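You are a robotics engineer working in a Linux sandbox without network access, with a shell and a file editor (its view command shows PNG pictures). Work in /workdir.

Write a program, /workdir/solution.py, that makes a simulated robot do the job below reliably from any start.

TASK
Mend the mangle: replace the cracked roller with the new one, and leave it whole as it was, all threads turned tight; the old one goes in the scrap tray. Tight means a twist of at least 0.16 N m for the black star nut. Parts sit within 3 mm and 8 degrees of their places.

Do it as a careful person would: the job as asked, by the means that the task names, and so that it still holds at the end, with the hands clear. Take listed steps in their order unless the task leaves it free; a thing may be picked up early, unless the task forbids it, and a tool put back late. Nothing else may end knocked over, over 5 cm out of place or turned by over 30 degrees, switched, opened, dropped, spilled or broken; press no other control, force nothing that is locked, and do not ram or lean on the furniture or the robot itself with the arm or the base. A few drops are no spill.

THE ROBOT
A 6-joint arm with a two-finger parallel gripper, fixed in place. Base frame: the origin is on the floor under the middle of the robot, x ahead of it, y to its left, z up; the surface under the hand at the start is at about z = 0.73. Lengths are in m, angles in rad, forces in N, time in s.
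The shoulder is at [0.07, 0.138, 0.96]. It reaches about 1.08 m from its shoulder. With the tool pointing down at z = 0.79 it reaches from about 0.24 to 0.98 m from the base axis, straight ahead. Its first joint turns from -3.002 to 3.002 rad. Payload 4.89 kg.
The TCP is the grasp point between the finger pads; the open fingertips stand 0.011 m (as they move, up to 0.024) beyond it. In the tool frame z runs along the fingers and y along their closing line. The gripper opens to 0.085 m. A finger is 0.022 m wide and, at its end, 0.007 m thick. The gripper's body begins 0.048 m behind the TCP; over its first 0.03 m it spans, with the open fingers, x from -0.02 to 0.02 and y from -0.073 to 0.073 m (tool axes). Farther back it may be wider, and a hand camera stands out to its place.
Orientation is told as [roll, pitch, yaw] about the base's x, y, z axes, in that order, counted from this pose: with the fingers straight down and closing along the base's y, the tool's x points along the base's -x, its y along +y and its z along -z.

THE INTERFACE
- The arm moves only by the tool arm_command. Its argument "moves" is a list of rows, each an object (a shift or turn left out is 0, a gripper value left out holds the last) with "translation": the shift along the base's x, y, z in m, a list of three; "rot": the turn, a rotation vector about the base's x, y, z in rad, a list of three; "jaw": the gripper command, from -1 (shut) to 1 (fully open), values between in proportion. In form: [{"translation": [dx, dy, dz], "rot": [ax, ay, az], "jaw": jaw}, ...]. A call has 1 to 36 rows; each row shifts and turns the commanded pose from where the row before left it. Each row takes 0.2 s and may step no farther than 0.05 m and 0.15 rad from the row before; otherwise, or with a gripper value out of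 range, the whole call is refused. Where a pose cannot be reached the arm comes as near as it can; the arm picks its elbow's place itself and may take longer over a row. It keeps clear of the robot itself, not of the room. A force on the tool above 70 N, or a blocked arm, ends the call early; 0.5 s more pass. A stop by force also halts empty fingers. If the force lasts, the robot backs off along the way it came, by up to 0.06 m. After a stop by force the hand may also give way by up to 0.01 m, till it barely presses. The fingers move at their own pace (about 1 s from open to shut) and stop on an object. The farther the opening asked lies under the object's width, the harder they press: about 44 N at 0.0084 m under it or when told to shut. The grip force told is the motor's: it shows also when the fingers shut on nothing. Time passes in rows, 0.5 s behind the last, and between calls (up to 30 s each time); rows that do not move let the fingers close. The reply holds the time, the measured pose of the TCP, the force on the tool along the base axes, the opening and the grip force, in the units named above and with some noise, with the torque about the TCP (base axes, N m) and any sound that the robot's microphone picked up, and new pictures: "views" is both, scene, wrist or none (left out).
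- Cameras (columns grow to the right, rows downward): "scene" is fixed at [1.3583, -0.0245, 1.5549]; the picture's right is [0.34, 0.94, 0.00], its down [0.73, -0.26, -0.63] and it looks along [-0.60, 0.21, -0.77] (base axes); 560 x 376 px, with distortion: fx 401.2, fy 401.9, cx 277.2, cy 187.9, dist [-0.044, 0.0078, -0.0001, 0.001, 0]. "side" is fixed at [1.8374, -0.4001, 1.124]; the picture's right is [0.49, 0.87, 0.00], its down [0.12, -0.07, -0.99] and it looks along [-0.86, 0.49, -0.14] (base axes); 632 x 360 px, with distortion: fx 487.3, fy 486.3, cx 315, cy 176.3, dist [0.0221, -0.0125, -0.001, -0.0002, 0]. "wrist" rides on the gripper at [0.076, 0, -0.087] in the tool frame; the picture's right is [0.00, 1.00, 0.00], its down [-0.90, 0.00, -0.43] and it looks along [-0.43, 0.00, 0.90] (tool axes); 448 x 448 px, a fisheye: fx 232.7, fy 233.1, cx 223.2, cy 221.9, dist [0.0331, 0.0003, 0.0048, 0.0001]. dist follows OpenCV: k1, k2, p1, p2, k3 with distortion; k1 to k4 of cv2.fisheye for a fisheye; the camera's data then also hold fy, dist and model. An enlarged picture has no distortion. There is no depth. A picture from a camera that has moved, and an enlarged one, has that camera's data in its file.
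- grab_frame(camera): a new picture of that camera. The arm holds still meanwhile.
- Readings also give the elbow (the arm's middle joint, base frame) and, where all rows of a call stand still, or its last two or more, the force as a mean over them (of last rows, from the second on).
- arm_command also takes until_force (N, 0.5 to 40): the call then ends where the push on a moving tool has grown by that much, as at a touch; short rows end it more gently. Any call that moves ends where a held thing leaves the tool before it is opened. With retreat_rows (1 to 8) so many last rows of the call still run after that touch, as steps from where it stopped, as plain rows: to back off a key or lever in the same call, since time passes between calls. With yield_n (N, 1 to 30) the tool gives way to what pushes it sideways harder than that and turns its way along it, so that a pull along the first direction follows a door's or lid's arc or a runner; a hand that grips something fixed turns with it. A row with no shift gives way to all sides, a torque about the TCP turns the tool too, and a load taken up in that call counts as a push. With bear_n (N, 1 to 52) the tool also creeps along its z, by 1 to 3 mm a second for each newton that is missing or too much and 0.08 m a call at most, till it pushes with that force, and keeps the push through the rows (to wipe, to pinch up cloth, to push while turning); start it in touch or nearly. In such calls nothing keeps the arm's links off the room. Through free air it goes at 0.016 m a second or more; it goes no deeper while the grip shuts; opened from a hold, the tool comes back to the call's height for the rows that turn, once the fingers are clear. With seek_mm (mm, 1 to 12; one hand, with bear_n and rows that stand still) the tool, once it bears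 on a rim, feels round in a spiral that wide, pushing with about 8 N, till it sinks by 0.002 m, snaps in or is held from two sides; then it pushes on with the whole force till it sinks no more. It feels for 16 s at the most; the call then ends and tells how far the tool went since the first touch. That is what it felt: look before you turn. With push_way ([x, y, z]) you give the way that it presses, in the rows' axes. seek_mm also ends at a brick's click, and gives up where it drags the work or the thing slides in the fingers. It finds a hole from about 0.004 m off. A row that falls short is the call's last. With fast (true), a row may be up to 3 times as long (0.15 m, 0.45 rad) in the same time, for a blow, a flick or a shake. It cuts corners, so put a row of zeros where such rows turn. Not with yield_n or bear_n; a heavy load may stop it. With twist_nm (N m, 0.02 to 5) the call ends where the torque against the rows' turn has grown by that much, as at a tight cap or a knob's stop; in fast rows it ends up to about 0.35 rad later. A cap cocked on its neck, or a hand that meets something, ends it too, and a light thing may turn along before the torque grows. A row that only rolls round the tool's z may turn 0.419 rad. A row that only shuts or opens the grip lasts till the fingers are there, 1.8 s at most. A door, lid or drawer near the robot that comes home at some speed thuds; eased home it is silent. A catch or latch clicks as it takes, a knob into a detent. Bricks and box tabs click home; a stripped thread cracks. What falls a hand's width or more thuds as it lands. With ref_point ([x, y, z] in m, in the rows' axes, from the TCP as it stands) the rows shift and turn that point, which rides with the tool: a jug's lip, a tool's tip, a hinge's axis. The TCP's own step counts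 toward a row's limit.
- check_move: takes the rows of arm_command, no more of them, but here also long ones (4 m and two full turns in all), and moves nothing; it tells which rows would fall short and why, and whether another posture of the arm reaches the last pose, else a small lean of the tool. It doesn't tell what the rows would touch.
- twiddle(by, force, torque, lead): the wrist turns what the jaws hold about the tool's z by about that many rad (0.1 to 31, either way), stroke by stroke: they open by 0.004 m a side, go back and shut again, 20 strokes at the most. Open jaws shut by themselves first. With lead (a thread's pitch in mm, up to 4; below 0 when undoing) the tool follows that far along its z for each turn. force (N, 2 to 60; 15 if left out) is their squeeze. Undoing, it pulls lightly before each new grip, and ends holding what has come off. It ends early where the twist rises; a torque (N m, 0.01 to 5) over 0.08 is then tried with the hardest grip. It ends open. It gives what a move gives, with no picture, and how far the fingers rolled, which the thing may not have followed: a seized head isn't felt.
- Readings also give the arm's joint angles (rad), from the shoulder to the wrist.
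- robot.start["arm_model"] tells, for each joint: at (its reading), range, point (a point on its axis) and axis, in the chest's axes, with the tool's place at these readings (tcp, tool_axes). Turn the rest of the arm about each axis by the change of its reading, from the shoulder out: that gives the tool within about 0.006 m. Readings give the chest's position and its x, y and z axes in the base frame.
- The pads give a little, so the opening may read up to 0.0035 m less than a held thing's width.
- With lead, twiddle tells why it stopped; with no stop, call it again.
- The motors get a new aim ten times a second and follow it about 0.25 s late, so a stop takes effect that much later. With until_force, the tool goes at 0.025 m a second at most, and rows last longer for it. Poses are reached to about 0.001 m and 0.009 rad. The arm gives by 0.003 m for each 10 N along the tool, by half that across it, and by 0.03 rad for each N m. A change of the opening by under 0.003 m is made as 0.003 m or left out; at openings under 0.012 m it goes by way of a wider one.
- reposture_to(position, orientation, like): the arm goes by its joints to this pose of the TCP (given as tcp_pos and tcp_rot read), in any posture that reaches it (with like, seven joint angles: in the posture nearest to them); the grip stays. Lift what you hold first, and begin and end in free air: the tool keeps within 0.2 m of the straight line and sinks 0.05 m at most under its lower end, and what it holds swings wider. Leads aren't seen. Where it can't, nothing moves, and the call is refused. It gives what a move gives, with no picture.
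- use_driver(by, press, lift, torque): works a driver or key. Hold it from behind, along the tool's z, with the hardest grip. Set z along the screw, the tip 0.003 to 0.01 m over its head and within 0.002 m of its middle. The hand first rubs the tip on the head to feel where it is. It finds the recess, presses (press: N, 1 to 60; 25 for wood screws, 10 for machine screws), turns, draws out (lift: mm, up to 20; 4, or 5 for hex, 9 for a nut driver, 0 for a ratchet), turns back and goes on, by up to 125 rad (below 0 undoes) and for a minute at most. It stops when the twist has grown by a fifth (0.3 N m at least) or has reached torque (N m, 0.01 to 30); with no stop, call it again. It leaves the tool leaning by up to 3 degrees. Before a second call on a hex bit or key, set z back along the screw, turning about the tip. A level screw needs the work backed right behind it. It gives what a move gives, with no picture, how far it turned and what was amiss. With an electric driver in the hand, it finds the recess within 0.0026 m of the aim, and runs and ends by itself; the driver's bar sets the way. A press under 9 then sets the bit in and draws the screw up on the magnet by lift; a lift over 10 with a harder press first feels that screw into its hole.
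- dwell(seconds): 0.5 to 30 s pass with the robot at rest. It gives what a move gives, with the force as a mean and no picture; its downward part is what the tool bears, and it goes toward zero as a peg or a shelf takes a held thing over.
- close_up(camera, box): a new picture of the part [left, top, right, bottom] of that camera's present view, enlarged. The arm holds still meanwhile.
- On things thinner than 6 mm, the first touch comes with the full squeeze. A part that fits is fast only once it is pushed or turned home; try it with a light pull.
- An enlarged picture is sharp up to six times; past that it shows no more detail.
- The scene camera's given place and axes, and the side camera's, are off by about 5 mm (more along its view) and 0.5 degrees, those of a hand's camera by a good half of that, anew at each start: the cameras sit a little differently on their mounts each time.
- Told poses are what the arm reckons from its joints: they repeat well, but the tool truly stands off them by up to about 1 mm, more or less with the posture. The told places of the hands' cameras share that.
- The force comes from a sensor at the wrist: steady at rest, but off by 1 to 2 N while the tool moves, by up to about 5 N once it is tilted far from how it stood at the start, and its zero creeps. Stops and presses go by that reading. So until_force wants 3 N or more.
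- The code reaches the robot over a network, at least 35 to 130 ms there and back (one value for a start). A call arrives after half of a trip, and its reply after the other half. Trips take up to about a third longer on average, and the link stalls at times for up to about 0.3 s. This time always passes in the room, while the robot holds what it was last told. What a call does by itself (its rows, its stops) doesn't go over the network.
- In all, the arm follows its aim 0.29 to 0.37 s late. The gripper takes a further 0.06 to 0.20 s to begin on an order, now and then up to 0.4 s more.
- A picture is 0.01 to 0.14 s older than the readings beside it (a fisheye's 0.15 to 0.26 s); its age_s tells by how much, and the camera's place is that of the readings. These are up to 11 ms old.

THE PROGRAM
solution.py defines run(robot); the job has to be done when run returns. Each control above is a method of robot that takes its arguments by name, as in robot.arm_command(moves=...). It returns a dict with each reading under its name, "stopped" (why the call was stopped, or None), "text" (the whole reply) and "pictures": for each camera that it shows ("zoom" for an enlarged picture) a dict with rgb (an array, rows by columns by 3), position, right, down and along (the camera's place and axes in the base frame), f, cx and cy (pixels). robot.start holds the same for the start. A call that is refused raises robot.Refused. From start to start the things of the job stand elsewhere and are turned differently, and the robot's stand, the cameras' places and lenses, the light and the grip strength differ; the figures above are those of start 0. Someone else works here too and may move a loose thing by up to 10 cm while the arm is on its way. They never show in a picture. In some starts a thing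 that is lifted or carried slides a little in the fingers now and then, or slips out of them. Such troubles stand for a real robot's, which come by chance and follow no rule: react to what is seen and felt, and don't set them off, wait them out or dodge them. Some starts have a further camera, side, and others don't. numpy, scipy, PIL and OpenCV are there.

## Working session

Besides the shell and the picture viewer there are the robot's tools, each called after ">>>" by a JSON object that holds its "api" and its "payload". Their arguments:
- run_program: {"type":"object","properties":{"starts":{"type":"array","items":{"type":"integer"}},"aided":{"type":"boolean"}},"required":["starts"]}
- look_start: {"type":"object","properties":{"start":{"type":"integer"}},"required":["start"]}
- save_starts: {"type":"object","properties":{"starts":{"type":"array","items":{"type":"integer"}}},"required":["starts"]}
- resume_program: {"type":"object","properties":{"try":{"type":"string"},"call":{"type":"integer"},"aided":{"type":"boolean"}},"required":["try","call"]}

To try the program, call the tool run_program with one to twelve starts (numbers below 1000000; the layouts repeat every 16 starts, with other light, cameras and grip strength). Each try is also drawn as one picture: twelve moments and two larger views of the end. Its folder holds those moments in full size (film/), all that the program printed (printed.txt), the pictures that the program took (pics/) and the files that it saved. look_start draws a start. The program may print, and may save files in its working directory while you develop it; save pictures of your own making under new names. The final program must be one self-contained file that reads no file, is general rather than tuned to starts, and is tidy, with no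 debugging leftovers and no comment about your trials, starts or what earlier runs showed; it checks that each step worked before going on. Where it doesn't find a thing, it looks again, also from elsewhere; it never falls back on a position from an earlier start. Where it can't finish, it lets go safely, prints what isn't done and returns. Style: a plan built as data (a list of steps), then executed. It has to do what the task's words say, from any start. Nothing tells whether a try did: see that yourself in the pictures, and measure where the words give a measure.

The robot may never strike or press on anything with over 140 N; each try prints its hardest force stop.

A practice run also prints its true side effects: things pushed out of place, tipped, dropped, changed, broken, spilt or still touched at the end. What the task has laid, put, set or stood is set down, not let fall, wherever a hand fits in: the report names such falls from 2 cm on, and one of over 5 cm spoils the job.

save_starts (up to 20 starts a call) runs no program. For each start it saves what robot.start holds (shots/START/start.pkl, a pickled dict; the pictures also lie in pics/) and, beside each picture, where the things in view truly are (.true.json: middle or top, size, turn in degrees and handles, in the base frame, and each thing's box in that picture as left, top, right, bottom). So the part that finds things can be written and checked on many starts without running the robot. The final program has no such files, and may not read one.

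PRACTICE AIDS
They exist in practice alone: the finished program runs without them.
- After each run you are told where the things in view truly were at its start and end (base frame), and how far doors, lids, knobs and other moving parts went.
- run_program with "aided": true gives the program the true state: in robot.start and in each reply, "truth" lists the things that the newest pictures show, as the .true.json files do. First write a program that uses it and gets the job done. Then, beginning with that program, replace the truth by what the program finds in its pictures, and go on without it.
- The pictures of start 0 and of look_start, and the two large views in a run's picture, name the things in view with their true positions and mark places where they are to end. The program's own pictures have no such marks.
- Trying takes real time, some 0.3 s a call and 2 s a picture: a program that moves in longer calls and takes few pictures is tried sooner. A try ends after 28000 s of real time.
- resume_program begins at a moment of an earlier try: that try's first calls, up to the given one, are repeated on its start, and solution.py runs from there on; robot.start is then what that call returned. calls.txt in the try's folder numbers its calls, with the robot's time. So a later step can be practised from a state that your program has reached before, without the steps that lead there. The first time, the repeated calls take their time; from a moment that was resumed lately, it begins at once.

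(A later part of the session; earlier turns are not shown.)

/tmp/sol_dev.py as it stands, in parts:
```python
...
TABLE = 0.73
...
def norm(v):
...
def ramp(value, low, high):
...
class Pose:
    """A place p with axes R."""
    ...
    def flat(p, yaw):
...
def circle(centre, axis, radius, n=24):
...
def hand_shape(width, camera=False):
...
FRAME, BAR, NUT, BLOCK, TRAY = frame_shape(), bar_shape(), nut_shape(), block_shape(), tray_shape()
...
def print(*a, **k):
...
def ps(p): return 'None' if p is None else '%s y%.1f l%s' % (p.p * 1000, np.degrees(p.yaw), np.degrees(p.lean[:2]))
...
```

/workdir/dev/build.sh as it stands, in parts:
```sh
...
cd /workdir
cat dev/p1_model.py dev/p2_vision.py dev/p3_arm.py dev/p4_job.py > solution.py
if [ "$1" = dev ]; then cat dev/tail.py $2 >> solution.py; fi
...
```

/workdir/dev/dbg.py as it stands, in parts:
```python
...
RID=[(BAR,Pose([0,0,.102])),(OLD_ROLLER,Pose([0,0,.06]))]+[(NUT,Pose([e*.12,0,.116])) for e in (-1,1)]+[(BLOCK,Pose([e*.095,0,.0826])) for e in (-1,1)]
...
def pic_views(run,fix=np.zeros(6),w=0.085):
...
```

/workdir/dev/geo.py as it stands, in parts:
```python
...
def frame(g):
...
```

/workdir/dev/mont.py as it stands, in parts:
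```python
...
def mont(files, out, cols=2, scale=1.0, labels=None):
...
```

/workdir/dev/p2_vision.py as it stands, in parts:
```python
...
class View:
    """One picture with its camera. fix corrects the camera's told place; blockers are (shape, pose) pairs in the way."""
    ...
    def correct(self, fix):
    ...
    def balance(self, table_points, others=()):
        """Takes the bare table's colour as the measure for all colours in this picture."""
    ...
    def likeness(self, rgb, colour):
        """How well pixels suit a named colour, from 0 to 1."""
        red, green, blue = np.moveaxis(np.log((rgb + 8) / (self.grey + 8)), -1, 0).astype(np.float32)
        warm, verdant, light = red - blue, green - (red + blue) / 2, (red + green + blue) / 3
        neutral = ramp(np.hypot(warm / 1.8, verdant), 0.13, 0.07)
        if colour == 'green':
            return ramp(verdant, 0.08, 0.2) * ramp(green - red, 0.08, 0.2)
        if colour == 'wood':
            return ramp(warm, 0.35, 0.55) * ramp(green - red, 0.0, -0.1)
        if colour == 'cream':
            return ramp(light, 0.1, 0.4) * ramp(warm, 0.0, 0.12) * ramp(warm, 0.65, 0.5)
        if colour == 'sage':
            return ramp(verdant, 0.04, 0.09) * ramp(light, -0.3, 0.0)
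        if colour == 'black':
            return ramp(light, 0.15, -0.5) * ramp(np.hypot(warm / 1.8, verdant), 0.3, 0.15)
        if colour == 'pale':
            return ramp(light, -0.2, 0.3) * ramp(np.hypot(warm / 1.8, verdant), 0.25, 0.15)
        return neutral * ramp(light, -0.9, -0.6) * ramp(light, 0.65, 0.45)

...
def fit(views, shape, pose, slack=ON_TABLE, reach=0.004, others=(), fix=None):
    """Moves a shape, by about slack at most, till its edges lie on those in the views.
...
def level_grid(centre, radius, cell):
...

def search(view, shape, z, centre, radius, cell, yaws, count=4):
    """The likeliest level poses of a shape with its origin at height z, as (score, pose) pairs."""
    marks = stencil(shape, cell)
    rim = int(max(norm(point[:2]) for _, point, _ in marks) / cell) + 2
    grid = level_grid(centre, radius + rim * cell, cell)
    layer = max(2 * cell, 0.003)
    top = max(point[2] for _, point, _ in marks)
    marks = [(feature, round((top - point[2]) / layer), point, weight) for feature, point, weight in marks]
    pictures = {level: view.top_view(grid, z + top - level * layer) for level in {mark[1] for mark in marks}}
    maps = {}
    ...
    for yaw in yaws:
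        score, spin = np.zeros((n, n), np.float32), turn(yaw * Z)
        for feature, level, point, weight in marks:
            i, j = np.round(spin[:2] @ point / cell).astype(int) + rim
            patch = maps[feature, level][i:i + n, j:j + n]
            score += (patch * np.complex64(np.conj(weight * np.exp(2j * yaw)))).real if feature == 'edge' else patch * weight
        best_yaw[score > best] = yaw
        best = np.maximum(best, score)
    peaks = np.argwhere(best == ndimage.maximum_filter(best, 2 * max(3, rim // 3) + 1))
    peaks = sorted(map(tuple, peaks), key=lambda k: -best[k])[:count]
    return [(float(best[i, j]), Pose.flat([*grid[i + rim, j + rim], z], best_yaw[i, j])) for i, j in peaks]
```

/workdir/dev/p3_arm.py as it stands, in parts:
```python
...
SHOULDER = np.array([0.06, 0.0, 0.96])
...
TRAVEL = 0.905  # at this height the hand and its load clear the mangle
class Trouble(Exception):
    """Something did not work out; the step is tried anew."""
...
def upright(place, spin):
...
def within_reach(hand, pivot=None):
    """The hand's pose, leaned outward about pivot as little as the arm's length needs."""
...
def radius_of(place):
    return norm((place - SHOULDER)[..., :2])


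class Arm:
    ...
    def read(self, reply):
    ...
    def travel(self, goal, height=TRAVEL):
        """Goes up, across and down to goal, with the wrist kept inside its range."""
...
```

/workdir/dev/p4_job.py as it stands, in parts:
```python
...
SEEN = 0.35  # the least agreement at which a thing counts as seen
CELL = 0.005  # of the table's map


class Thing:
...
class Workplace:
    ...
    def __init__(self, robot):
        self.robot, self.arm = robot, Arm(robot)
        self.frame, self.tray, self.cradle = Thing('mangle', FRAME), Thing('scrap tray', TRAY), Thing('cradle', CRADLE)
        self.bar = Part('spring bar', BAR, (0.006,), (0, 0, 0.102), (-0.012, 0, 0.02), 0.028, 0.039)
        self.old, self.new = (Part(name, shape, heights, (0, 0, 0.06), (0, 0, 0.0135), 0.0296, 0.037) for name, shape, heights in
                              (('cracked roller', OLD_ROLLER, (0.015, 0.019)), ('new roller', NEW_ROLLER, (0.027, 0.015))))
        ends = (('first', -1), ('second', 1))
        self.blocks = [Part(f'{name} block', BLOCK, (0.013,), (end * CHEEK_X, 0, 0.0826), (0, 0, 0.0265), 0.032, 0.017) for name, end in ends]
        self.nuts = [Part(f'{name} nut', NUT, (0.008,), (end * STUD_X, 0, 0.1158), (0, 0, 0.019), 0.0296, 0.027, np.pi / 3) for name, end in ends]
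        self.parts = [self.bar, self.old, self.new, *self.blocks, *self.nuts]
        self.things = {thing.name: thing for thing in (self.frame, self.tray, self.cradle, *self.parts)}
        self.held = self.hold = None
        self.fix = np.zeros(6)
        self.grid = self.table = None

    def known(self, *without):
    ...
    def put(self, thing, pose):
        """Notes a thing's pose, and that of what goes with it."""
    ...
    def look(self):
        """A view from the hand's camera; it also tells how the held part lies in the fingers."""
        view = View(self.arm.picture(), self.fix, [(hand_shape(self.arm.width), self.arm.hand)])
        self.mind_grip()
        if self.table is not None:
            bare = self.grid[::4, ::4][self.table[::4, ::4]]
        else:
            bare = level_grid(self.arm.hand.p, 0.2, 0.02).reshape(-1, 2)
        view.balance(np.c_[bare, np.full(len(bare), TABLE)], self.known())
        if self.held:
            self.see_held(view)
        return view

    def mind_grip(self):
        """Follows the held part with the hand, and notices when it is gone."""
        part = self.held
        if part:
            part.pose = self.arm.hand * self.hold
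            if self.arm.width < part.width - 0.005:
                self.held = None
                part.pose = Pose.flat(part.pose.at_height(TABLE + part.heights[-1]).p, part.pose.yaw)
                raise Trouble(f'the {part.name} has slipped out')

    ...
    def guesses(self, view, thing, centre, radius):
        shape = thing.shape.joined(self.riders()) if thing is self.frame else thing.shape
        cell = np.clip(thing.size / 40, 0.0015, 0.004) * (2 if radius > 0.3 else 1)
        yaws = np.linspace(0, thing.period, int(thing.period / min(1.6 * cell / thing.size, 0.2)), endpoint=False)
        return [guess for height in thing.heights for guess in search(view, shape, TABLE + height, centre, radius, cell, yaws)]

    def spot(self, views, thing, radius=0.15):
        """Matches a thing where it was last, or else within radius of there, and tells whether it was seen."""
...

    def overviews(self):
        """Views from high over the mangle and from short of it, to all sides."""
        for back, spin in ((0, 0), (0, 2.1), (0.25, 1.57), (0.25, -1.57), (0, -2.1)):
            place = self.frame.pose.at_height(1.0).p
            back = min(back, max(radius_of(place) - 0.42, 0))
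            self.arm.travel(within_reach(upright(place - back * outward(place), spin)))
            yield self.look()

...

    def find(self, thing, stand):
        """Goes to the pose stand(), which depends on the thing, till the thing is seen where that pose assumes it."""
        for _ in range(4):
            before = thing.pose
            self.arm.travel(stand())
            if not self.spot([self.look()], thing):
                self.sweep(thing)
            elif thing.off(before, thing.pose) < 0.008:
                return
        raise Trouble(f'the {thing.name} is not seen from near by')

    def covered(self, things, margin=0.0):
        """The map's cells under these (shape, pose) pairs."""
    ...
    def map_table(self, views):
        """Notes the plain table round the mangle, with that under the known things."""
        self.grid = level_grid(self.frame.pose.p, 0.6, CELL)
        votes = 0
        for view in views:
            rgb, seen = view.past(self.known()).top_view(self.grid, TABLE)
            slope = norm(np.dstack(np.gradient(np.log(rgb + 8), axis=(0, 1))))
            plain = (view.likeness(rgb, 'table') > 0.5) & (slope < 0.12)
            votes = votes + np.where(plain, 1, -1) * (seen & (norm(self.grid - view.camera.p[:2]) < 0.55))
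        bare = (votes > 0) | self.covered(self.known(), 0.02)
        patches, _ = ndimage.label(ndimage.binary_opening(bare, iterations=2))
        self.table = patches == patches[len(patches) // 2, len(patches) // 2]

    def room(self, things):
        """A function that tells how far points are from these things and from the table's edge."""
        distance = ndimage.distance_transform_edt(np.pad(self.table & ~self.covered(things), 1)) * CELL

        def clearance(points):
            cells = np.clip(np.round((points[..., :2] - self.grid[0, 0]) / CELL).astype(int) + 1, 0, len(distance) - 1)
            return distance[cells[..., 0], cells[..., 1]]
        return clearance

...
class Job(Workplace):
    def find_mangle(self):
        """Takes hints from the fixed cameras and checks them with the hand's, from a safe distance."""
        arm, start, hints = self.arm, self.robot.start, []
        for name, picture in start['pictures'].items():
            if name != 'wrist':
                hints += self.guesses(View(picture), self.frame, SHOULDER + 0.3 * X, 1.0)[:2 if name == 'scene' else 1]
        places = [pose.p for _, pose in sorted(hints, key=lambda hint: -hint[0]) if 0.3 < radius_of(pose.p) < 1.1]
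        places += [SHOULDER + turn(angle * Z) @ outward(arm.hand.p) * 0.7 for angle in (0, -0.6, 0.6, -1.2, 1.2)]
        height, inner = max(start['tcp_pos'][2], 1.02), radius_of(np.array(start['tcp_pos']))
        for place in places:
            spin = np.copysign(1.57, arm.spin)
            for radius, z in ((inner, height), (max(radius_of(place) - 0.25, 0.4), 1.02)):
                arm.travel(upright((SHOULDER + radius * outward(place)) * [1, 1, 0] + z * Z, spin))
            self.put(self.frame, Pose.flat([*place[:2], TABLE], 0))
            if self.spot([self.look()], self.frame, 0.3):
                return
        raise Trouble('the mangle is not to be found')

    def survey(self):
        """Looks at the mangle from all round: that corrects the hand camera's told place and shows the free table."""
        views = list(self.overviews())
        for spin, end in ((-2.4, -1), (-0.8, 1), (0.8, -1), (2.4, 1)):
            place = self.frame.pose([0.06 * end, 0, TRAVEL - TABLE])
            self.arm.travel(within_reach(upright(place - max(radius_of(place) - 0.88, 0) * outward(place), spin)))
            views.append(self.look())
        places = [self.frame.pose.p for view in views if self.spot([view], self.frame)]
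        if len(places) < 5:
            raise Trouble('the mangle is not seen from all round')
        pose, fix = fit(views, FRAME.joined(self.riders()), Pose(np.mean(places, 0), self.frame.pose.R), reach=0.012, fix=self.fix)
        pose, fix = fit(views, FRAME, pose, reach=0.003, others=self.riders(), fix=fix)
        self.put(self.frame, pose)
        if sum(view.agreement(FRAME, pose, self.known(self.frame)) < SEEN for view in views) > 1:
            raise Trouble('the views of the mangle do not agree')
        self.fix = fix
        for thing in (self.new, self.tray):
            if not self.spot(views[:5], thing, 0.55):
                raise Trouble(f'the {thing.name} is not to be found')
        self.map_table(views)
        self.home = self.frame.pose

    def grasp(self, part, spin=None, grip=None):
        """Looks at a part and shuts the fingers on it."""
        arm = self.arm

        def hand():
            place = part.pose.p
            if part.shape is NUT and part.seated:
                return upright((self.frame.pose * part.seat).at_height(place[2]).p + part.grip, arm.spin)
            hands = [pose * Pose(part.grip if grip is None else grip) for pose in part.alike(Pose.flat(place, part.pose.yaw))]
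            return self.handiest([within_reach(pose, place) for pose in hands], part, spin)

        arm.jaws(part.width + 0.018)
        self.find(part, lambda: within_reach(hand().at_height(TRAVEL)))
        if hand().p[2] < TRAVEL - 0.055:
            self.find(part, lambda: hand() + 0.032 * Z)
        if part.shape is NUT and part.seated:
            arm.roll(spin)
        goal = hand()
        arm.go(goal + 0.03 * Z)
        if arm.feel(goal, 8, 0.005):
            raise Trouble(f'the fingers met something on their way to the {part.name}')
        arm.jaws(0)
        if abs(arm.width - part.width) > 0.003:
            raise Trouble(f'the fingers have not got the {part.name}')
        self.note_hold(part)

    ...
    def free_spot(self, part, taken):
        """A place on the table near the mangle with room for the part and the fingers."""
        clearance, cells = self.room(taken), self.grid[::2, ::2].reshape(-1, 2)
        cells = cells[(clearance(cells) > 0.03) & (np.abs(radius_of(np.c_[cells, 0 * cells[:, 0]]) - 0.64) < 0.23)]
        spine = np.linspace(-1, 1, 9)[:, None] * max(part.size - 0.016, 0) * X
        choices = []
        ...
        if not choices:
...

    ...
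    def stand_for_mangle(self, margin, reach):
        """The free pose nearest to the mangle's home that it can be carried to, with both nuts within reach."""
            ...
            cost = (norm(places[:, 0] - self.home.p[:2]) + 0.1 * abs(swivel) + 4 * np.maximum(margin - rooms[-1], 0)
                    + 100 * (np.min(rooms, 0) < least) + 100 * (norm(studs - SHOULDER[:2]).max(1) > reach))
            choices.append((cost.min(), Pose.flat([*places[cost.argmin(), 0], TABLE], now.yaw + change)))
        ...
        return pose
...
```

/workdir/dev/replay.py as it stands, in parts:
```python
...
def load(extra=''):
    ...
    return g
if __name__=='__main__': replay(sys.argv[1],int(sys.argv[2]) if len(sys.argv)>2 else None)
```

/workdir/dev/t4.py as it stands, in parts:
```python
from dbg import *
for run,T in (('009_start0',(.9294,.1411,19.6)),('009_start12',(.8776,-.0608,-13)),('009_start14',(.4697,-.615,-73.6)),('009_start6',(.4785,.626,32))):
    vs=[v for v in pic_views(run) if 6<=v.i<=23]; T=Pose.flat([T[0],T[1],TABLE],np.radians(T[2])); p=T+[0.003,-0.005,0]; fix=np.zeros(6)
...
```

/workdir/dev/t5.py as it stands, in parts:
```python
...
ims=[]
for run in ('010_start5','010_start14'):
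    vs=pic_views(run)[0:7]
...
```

View /workdir/dev/m.png

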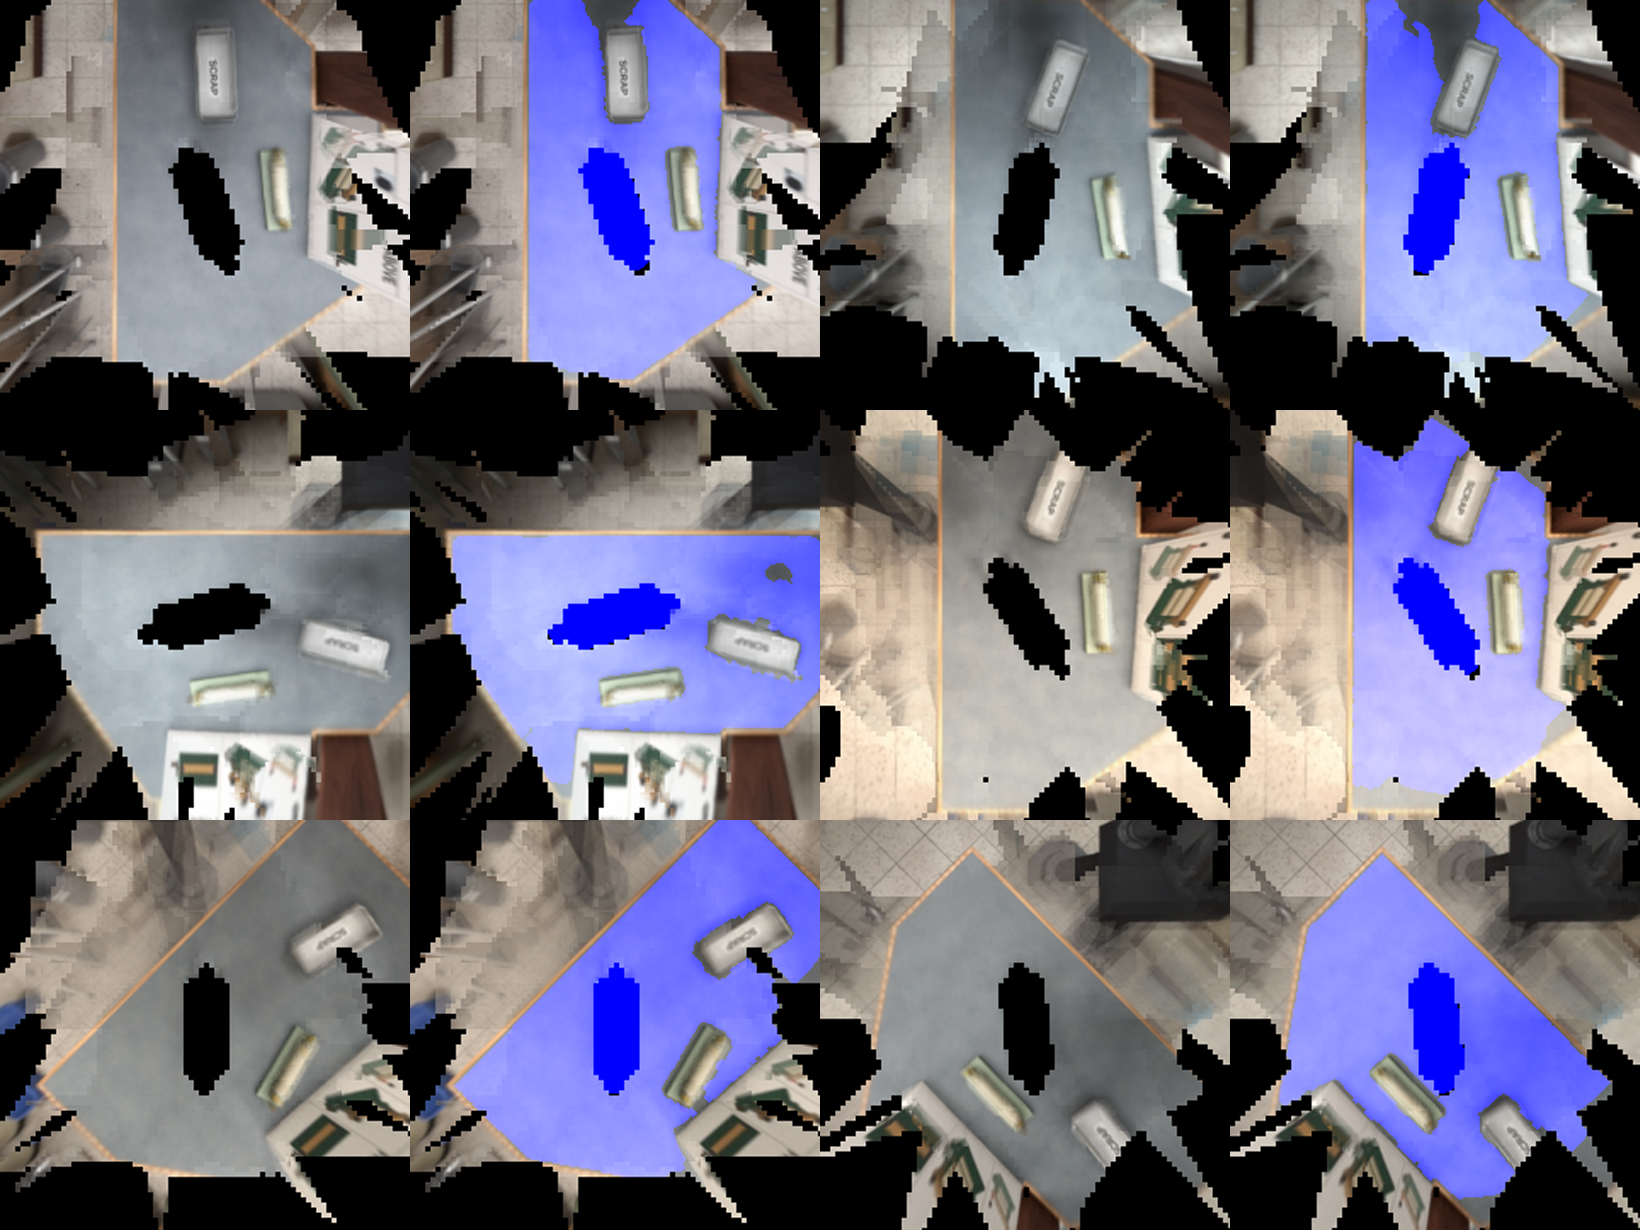

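```bash
cd /workdir; python3 - <<'E'
s=open('dev/p2_vision.py').read()
s=s.replace("return neutral * ramp(light, -0.9, -0.6) * ramp(light, 0.65, 0.45)","return neutral * ramp(light, -1.4, -0.9) * ramp(light, 0.75, 0.5)")
s=s.replace('''def search(view, shape, z, centre, radius, cell, yaws, count=4):
    """The likeliest level poses of a shape with its origin at height z, as (score, pose) pairs."""''','''def search(view, shape, z, centre, radius, cell, yaws, allowed=None, count=4):
    """The likeliest level poses of a shape with its origin at height z and at an allowed place, as (score, pose) pairs."""''')
s=s.replace('''    peaks = np.argwhere(best == ndimage.maximum_filter(best, 2 * max(3, rim // 3) + 1))
''','''    peaks = best == ndimage.maximum_filter(best, 2 * max(3, rim // 3) + 1)
    peaks = np.argwhere(peaks & allowed(grid[rim:-rim, rim:-rim]) if allowed else peaks)
''')
open('dev/p2_vision.py','w').write(s)

s=open('dev/p4_job.py').read()
s=s.replace('''        return [guess for height in thing.heights for guess in search(view, shape, TABLE + height, centre, radius, cell, yaws)]
''','''        allowed = None if self.table is None else self.on_table
        return [guess for height in thing.heights for guess in search(view, shape, TABLE + height, centre, radius, cell, yaws, allowed)]
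''')
a=s.index('    def overviews('); b=s.index('    def find(')
s=s[:a]+'''    def overviews(self, place):
        """Views to all sides from high over a place."""
        views = []
        for spin in np.copysign(2.1, self.arm.spin) * np.array([1, 0, -1]):
            self.arm.travel(within_reach(upright([*place[:2], HIGH], spin)))
            views.append(self.look())
        return views

    def sweep(self, thing):
        """Looks for a lost thing from high over the mangle, then from over the middle of the table on either side."""
        middle = self.room([])(self.grid)
        places = self.grid[(middle > 0.75 * middle.max()) & (np.abs(radius_of(self.grid) - 0.64) < 0.2)]
        stands, views = [self.frame.pose.p[:2]], []
        for _ in range(3):
            views += self.overviews(stands[-1])
            if self.spot(views, thing, 0.55):
                return
            if len(places):
                stands.append(places[np.min([norm(places - stand) for stand in stands], 0).argmax()])
        raise Trouble(f'the {thing.name} is not to be found')

'''+s[b:]
s=s.replace('''        self.grid = level_grid(self.frame.pose.p, 0.6, CELL)
        votes = 0
''','''        self.grid = level_grid(self.frame.pose.p, 0.7, CELL)
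        votes = 0
''')
s=s.replace("(seen & (norm(self.grid - view.camera.p[:2]) < 0.55))","(seen & (norm(self.grid - view.camera.p[:2]) < 0.65))")
s=s.replace("        bare = (votes > 0) | self.covered(self.known(), 0.02)\n","        bare = (votes > 0) | self.covered(self.known(), 0.02) | (votes == 0) & self.covered(self.known(), 0.05)\n")
s=s.replace('''    def room(self, things):''','''    def on_table(self, places):
        planes = ConvexHull(self.grid[self.table]).equations
        return (places @ planes[:, :2].T + planes[:, 2]).max(-1) < 0.02

    def room(self, things):''')
s=s.replace("CELL = 0.005  # of the table's map\n","CELL = 0.005  # of the table's map\nHIGH = 1.06  # the hand's height for an overview\n")
s=s.replace('''        views = list(self.overviews())
        for spin, end in ((-2.4, -1), (-0.8, 1), (0.8, -1), (2.4, 1)):
            place = self.frame.pose([0.06 * end, 0, TRAVEL - TABLE])
''','''        views = self.overviews(self.frame.pose.p)
        for spin, end in zip(np.copysign(0.8, self.arm.spin) * np.array([3, 1, -1, -3]), (-1, 1, -1, 1)):
            place = self.frame.pose([0.06 * end, 0, TRAVEL - TABLE])
''')
a=s.index("        self.fix = fix\n"); b=s.index("    def grasp(")
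s=s[:a]+'''        self.fix, self.home = fix, pose
        for view in self.far_views:
            view.correct(fix)
        self.map_table(self.far_views + views)
        for thing in (self.new, self.tray):
            if not self.spot(self.far_views + views[:3], thing, 0.55):
                self.sweep(thing)
        self.map_table(self.far_views + views)

'''+s[b:]
s=s.replace('''            self.put(self.frame, Pose.flat([*place[:2], TABLE], 0))
            if self.spot([self.look()], self.frame, 0.3):
                return
''','''            self.put(self.frame, Pose.flat([*place[:2], TABLE], 0))
            self.far_views.append(self.look())
            if self.spot(self.far_views[-1:], self.frame, 0.3):
                for view in self.far_views:
                    self.balance(view)
                return
''')
s=s.replace('''        self.grid = self.table = None
''','''        self.grid = self.table = self.home = None
        self.far_views = [View(robot.start['pictures']['wrist'], blockers=[(hand_shape(self.arm.width), self.arm.hand)])]
''')
a=s.index("        if self.table is not None:\n            bare = self.grid"); b=s.index("        if self.held:\n            self.see_held")
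s=s[:a]+"        self.balance(view)\n"+s[b:]
s=s.replace('''    def mind_grip(self):''','''    def balance(self, view):
        bare = circle(self.frame.pose.p, Z, 0.16, 60)[:, :2] if self.table is None else self.grid[::4, ::4][self.table[::4, ::4]]
        view.balance(np.c_[bare, np.full(len(bare), TABLE)], self.known())

    def mind_grip(self):''')
s=s.replace("(np.abs(radius_of(np.c_[cells, 0 * cells[:, 0]]) - 0.64) < 0.23)","(np.abs(radius_of(cells) - 0.64) < 0.23)")
s=s.replace("norm(studs - SHOULDER[:2]).max(1)","radius_of(studs).max(1)")
open('dev/p4_job.py','w').write(s)
s=open('dev/p3_arm.py').read()
s=s.replace("    return norm((place - SHOULDER)[..., :2])","    return norm(place[..., :2] - SHOULDER[:2])")
open('dev/p3_arm.py','w').write(s)
E
cat > dev/t6.py <<'E'
from dbg import *
class R: pass
def show(j,extra=()):
    im=np.zeros(j.table.shape+(3,),np.uint8); im[j.table]=(120,90,60); im[radius_of(j.grid)>0.87]//=2
    im[j.covered(j.known())]=(0,160,0)
    for sh,p in extra: im[j.covered([(sh,p)]),2]=255
    return im
def plan(j):
    ex=[]; t=time.time()
    if max(radius_of(j.frame.pose(n.seat.p)) for n in j.nuts)>0.885:
        goal=j.stand_for_mangle(0.04,0.86); print('  goal',ps(goal),ps(j.home)); j.put(j.frame,goal); print('  back',ps(j.stand_for_mangle(0.005,np.inf)))
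    for part in (*j.nuts,j.bar,*j.blocks):
        part.seated=False; taken=j.known(part)
        if j.bar.seated: taken.append((BAR,j.free_spot(j.bar,taken)))
        p=j.free_spot(part,taken); print('   ',part.name,ps(p)[:30],'room %.3f'%j.room(taken)(p.p),'edge %.3f'%j.room([])(p.p)); part.pose=p; ex.append((part.shape,p))
    print('   t',time.time()-t); return ex
if __name__=='__main__':
  ims=[]
  for run,T in (('009_start0',(.9294,.1411,19.6)),('010_start12',(.8776,-.0608,-13)),('010_start14',(.4697,-.615,-73.6)),('009_start6',(.4785,.626,32)),('010_start5',(.764,.1515,0)),('010_start1',(.463,-.4305,7))):
    r=R(); r.start=pickle.load(open('shots/0/start.pkl','rb')); j=Job(r); print(run)
    vs=pic_views(run); vs=vs[:12] if run[:3]=='009' else vs[:11]
    j.put(j.frame,Pose.flat([T[0],T[1],TABLE],np.radians(T[2]))); j.home=j.frame.pose
    for v in vs: j.balance(v)
    p,fix=fit(vs[2:],FRAME,j.frame.pose,reach=0.01,others=RID,fix=np.zeros(6))
    for v in vs: v.correct(fix)
    j.map_table(vs)
    for th in (j.new,j.tray): j.spot(vs[:7],th,0.55)
    j.map_table(vs)
    try: ex=plan(j)
    except Trouble as e: print(e); ex=[]
    ims.append(show(j,ex))
  mont(ims,'dev/m.png',3,1.8)
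E
python3 dev/t6.py
```

```text
009_start0
    #-1 spot new roller ok 0.70/0.55 n10 [885.  343.3 756.7] y5.6 l[ 0.  -0.4]  6.3s
    #-1 spot scrap tray ok 0.72/0.12 n10 [557.5 166.1 730. ] y2.6 l[0. 0.]  3.0s
  goal [799.4  61.1 730. ] y19.6 l[0. 0.] [929.4 141.1 730. ] y19.6 l[0. 0.]
  back [929.4 141.1 730. ] y19.6 l[0. 0.]
    first nut [559.4  21.1 738. ] y19.6 l[0. room 0.065 edge 0.135
    second nut [929.4 -18.9 738. ] y19.6 l[0. room 0.065 edge 0.095
    spring bar [859.4 211.1 736. ] y19.6 l[0. room 0.067 edge 0.230
    first block [849.4 -48.9 743. ] y19.6 l[0. room 0.065 edge 0.065
    second block [709.4 281.1 743. ] y19.6 l[0. room 0.067 edge 0.162
   t 0.3608260154724121
010_start12
    #-1 spot new roller ok 0.63/0.54 n10 [911.8 183.1 756.9] y10.3 l[ 0. -0.]  5.8s
    #-1 spot scrap tray ok 0.62/0.14 n10 [537.8  24.7 730. ] y160.9 l[-0. -0.]  2.9s
  goal [847.6 -50.8 730. ] y-63.0 l[0. 0.] [877.6 -60.8 730. ] y-13.0 l[0. 0.]
  back [877.6 -60.8 730. ] y-13.0 l[0. 0.]
    first nut [917.6  79.2 738. ] y-63.0 l[0 room 0.067 edge 0.234
    second nut [727.6 -80.8 738. ] y-63.0 l[0 room 0.065 edge 0.181
    spring bar [ 667.6 -150.8  736. ] y-18.0  room 0.078 edge 0.114
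    first block [677.6 109.2 743. ] y-63.0 l[0 room 0.070 edge 0.186
    second block [ 557.6 -200.8  743. ] y-63.0  room 0.065 edge 0.065
   t 0.4202296733856201
010_start14
    #-1 spot new roller ok 0.60/0.46 n10 [ 681.3 -539.2  757. ] y99.1 l[-0.3 -0. ]  6.2s
    #-1 spot scrap tray ok 0.49/0.44 n10 [ 555.  -211.1  730. ] y72.6 l[ 0. -0.]  3.0s
    first nut [ 329.7 -445.   738. ] y-73.6  room 0.065 edge 0.095
    second nut [ 589.7 -595.   738. ] y-73.6  room 0.063 edge 0.215
    spring bar [ 349.7 -645.   736. ] y-73.6  room 0.068 edge 0.115
    first block [ 559.7 -485.   743. ] y-73.6  room 0.067 edge 0.255
    second block [ 299.7 -765.   743. ] y-73.6  room 0.065 edge 0.065
   t 0.0779728889465332
009_start6
    #-1 spot new roller ok 0.73/0.60 n10 [472.2 829.6 756.1] y3.5 l[-0.   0.1]  6.2s
    #-1 spot scrap tray ok 0.63/0.27 n10 [149.5 709.9 730. ] y160.3 l[0. 0.]  2.9s
    first nut [308.5 456.  738. ] y32.0 l[0. room 0.065 edge 0.070
    second nut [398.5 716.  738. ] y32.0 l[0. room 0.065 edge 0.232
    spring bar [548.5 526.  736. ] y32.0 l[0. room 0.068 edge 0.140
    first block [248.5 556.  743. ] y32.0 l[0. room 0.065 edge 0.170
    second block [668.5 506.  743. ] y32.0 l[0. room 0.065 edge 0.120
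   t 0.07131528854370117
010_start5
    #-1 spot new roller MISSED 0.34/0.30 n10 None  5.6s
    #-1 spot scrap tray ok 0.65/0.29 n10 [509.9 514.6 730. ] y124.7 l[ 0. -0.]  2.3s
    first nut [684.   31.5 738. ] y0.0 l[0.  room 0.065 edge 0.071
    second nut [884.   31.5 738. ] y0.0 l[0.  room 0.065 edge 0.212
    spring bar [734.  271.5 736. ] y0.0 l[0.  room 0.065 edge 0.126
    first block [534.  221.5 743. ] y0.0 l[0.  room 0.071 edge 0.099
    second block [804.   31.5 743. ] y0.0 l[0.  room 0.065 edge 0.156
   t 0.08055853843688965
010_start1
    #-1 spot new roller ok 0.64/0.53 n10 [ 659.1 -510.8  755.7] y43.6 l[ 0.1 -0.1]  6.4s
    #-1 spot scrap tray ok 0.59/0.28 n10 [ 794.5 -185.8  730. ] y38.1 l[-0. -0.]  3.0s
    first nut [ 293.  -550.5  738. ] y7.0 l[ room 0.065 edge 0.212
    second nut [ 653.  -320.5  738. ] y7.0 l[ room 0.067 edge 0.129
    spring bar [ 443.  -310.5  736. ] y7.0 l[ room 0.067 edge 0.148
    first block [ 383.  -560.5  743. ] y7.0 l[ room 0.065 edge 0.276
    second block [ 483.  -550.5  743. ] y7.0 l[ room 0.067 edge 0.220
   t 0.08443188667297363
```

View /workdir/dev/m.png

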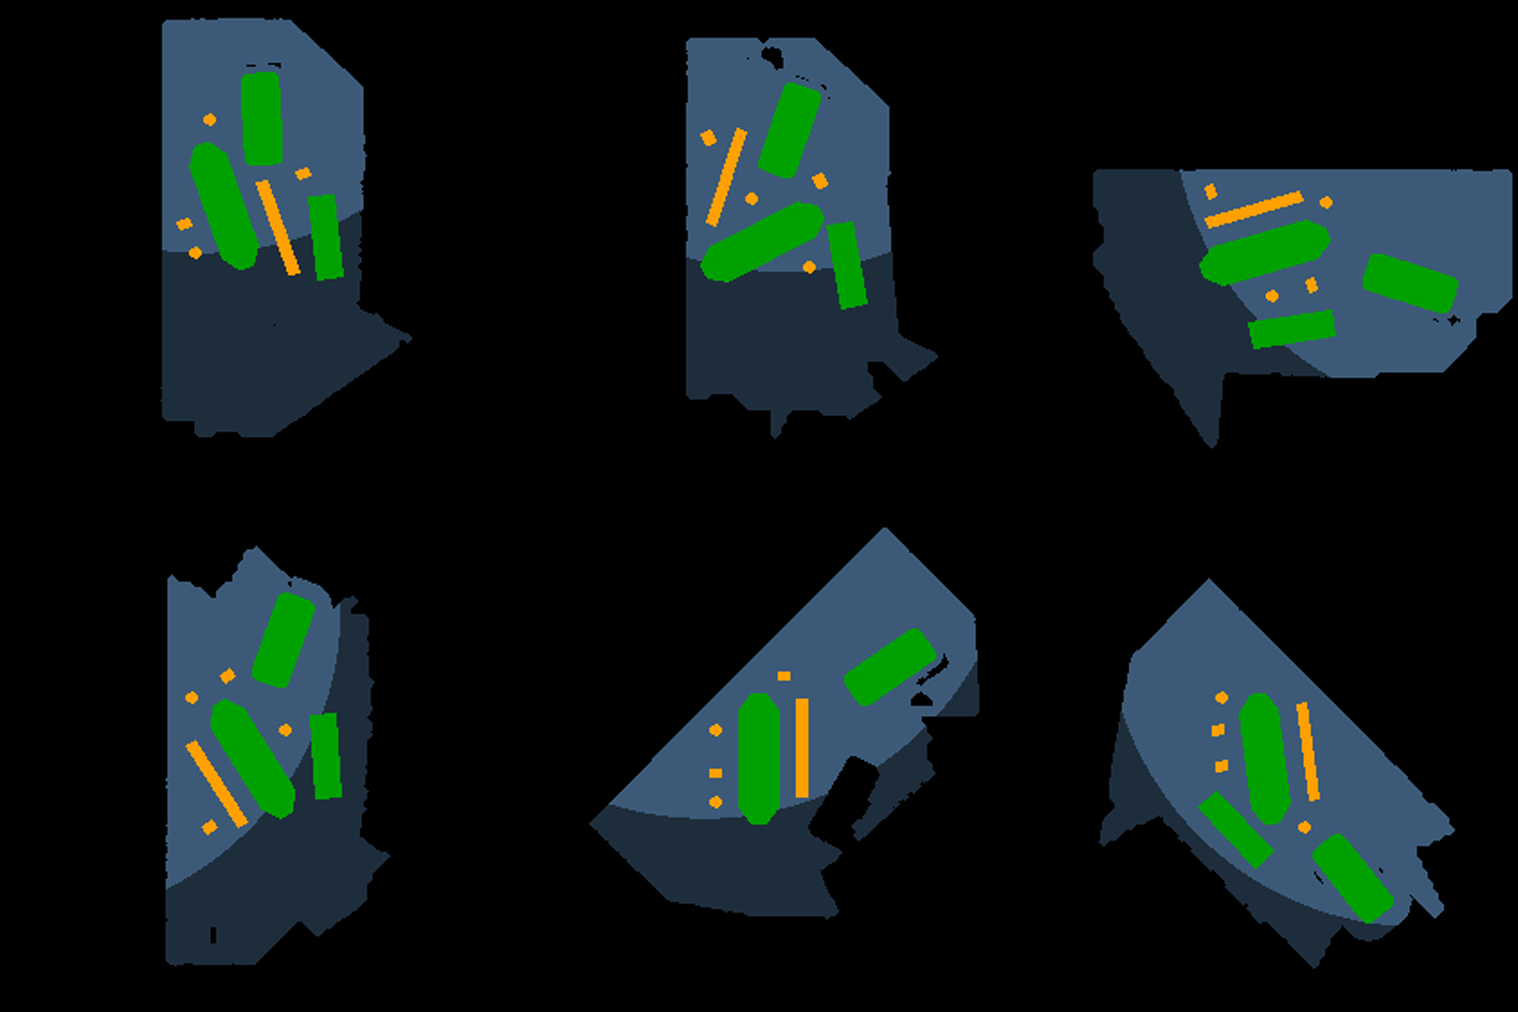

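```bash
cd /workdir; ls dev runs; wc -l dev/p*.py
```

```text
dev:
build.sh
dbg.py
e1.py
e2.py
e3.py
e4.py
e5.py
e6.py
g1.py
g2.py
geo.py
geofit.pkl
lib0.py
m.png
m2.png
m3.png
mk.sh
mont.py
p1_model.py
p2_vision.py
p3_arm.py
p4_job.py
replay.py
snaps.py
t1.py
t2.py
t3.py
t4.py
t5.py
t6.py
tail.py
vis.py
x_survey.py
x_tight.py

runs:
002_start0
003_start5
004_start5
005_start5
006_start5
007_start5
008_start5
009_start0
009_start12
009_start14
009_start6
010_start1
010_start12
010_start14
010_start5
  274 dev/p1_model.py
  234 dev/p2_vision.py
  127 dev/p3_arm.py
  547 dev/p4_job.py
 1182 total
```

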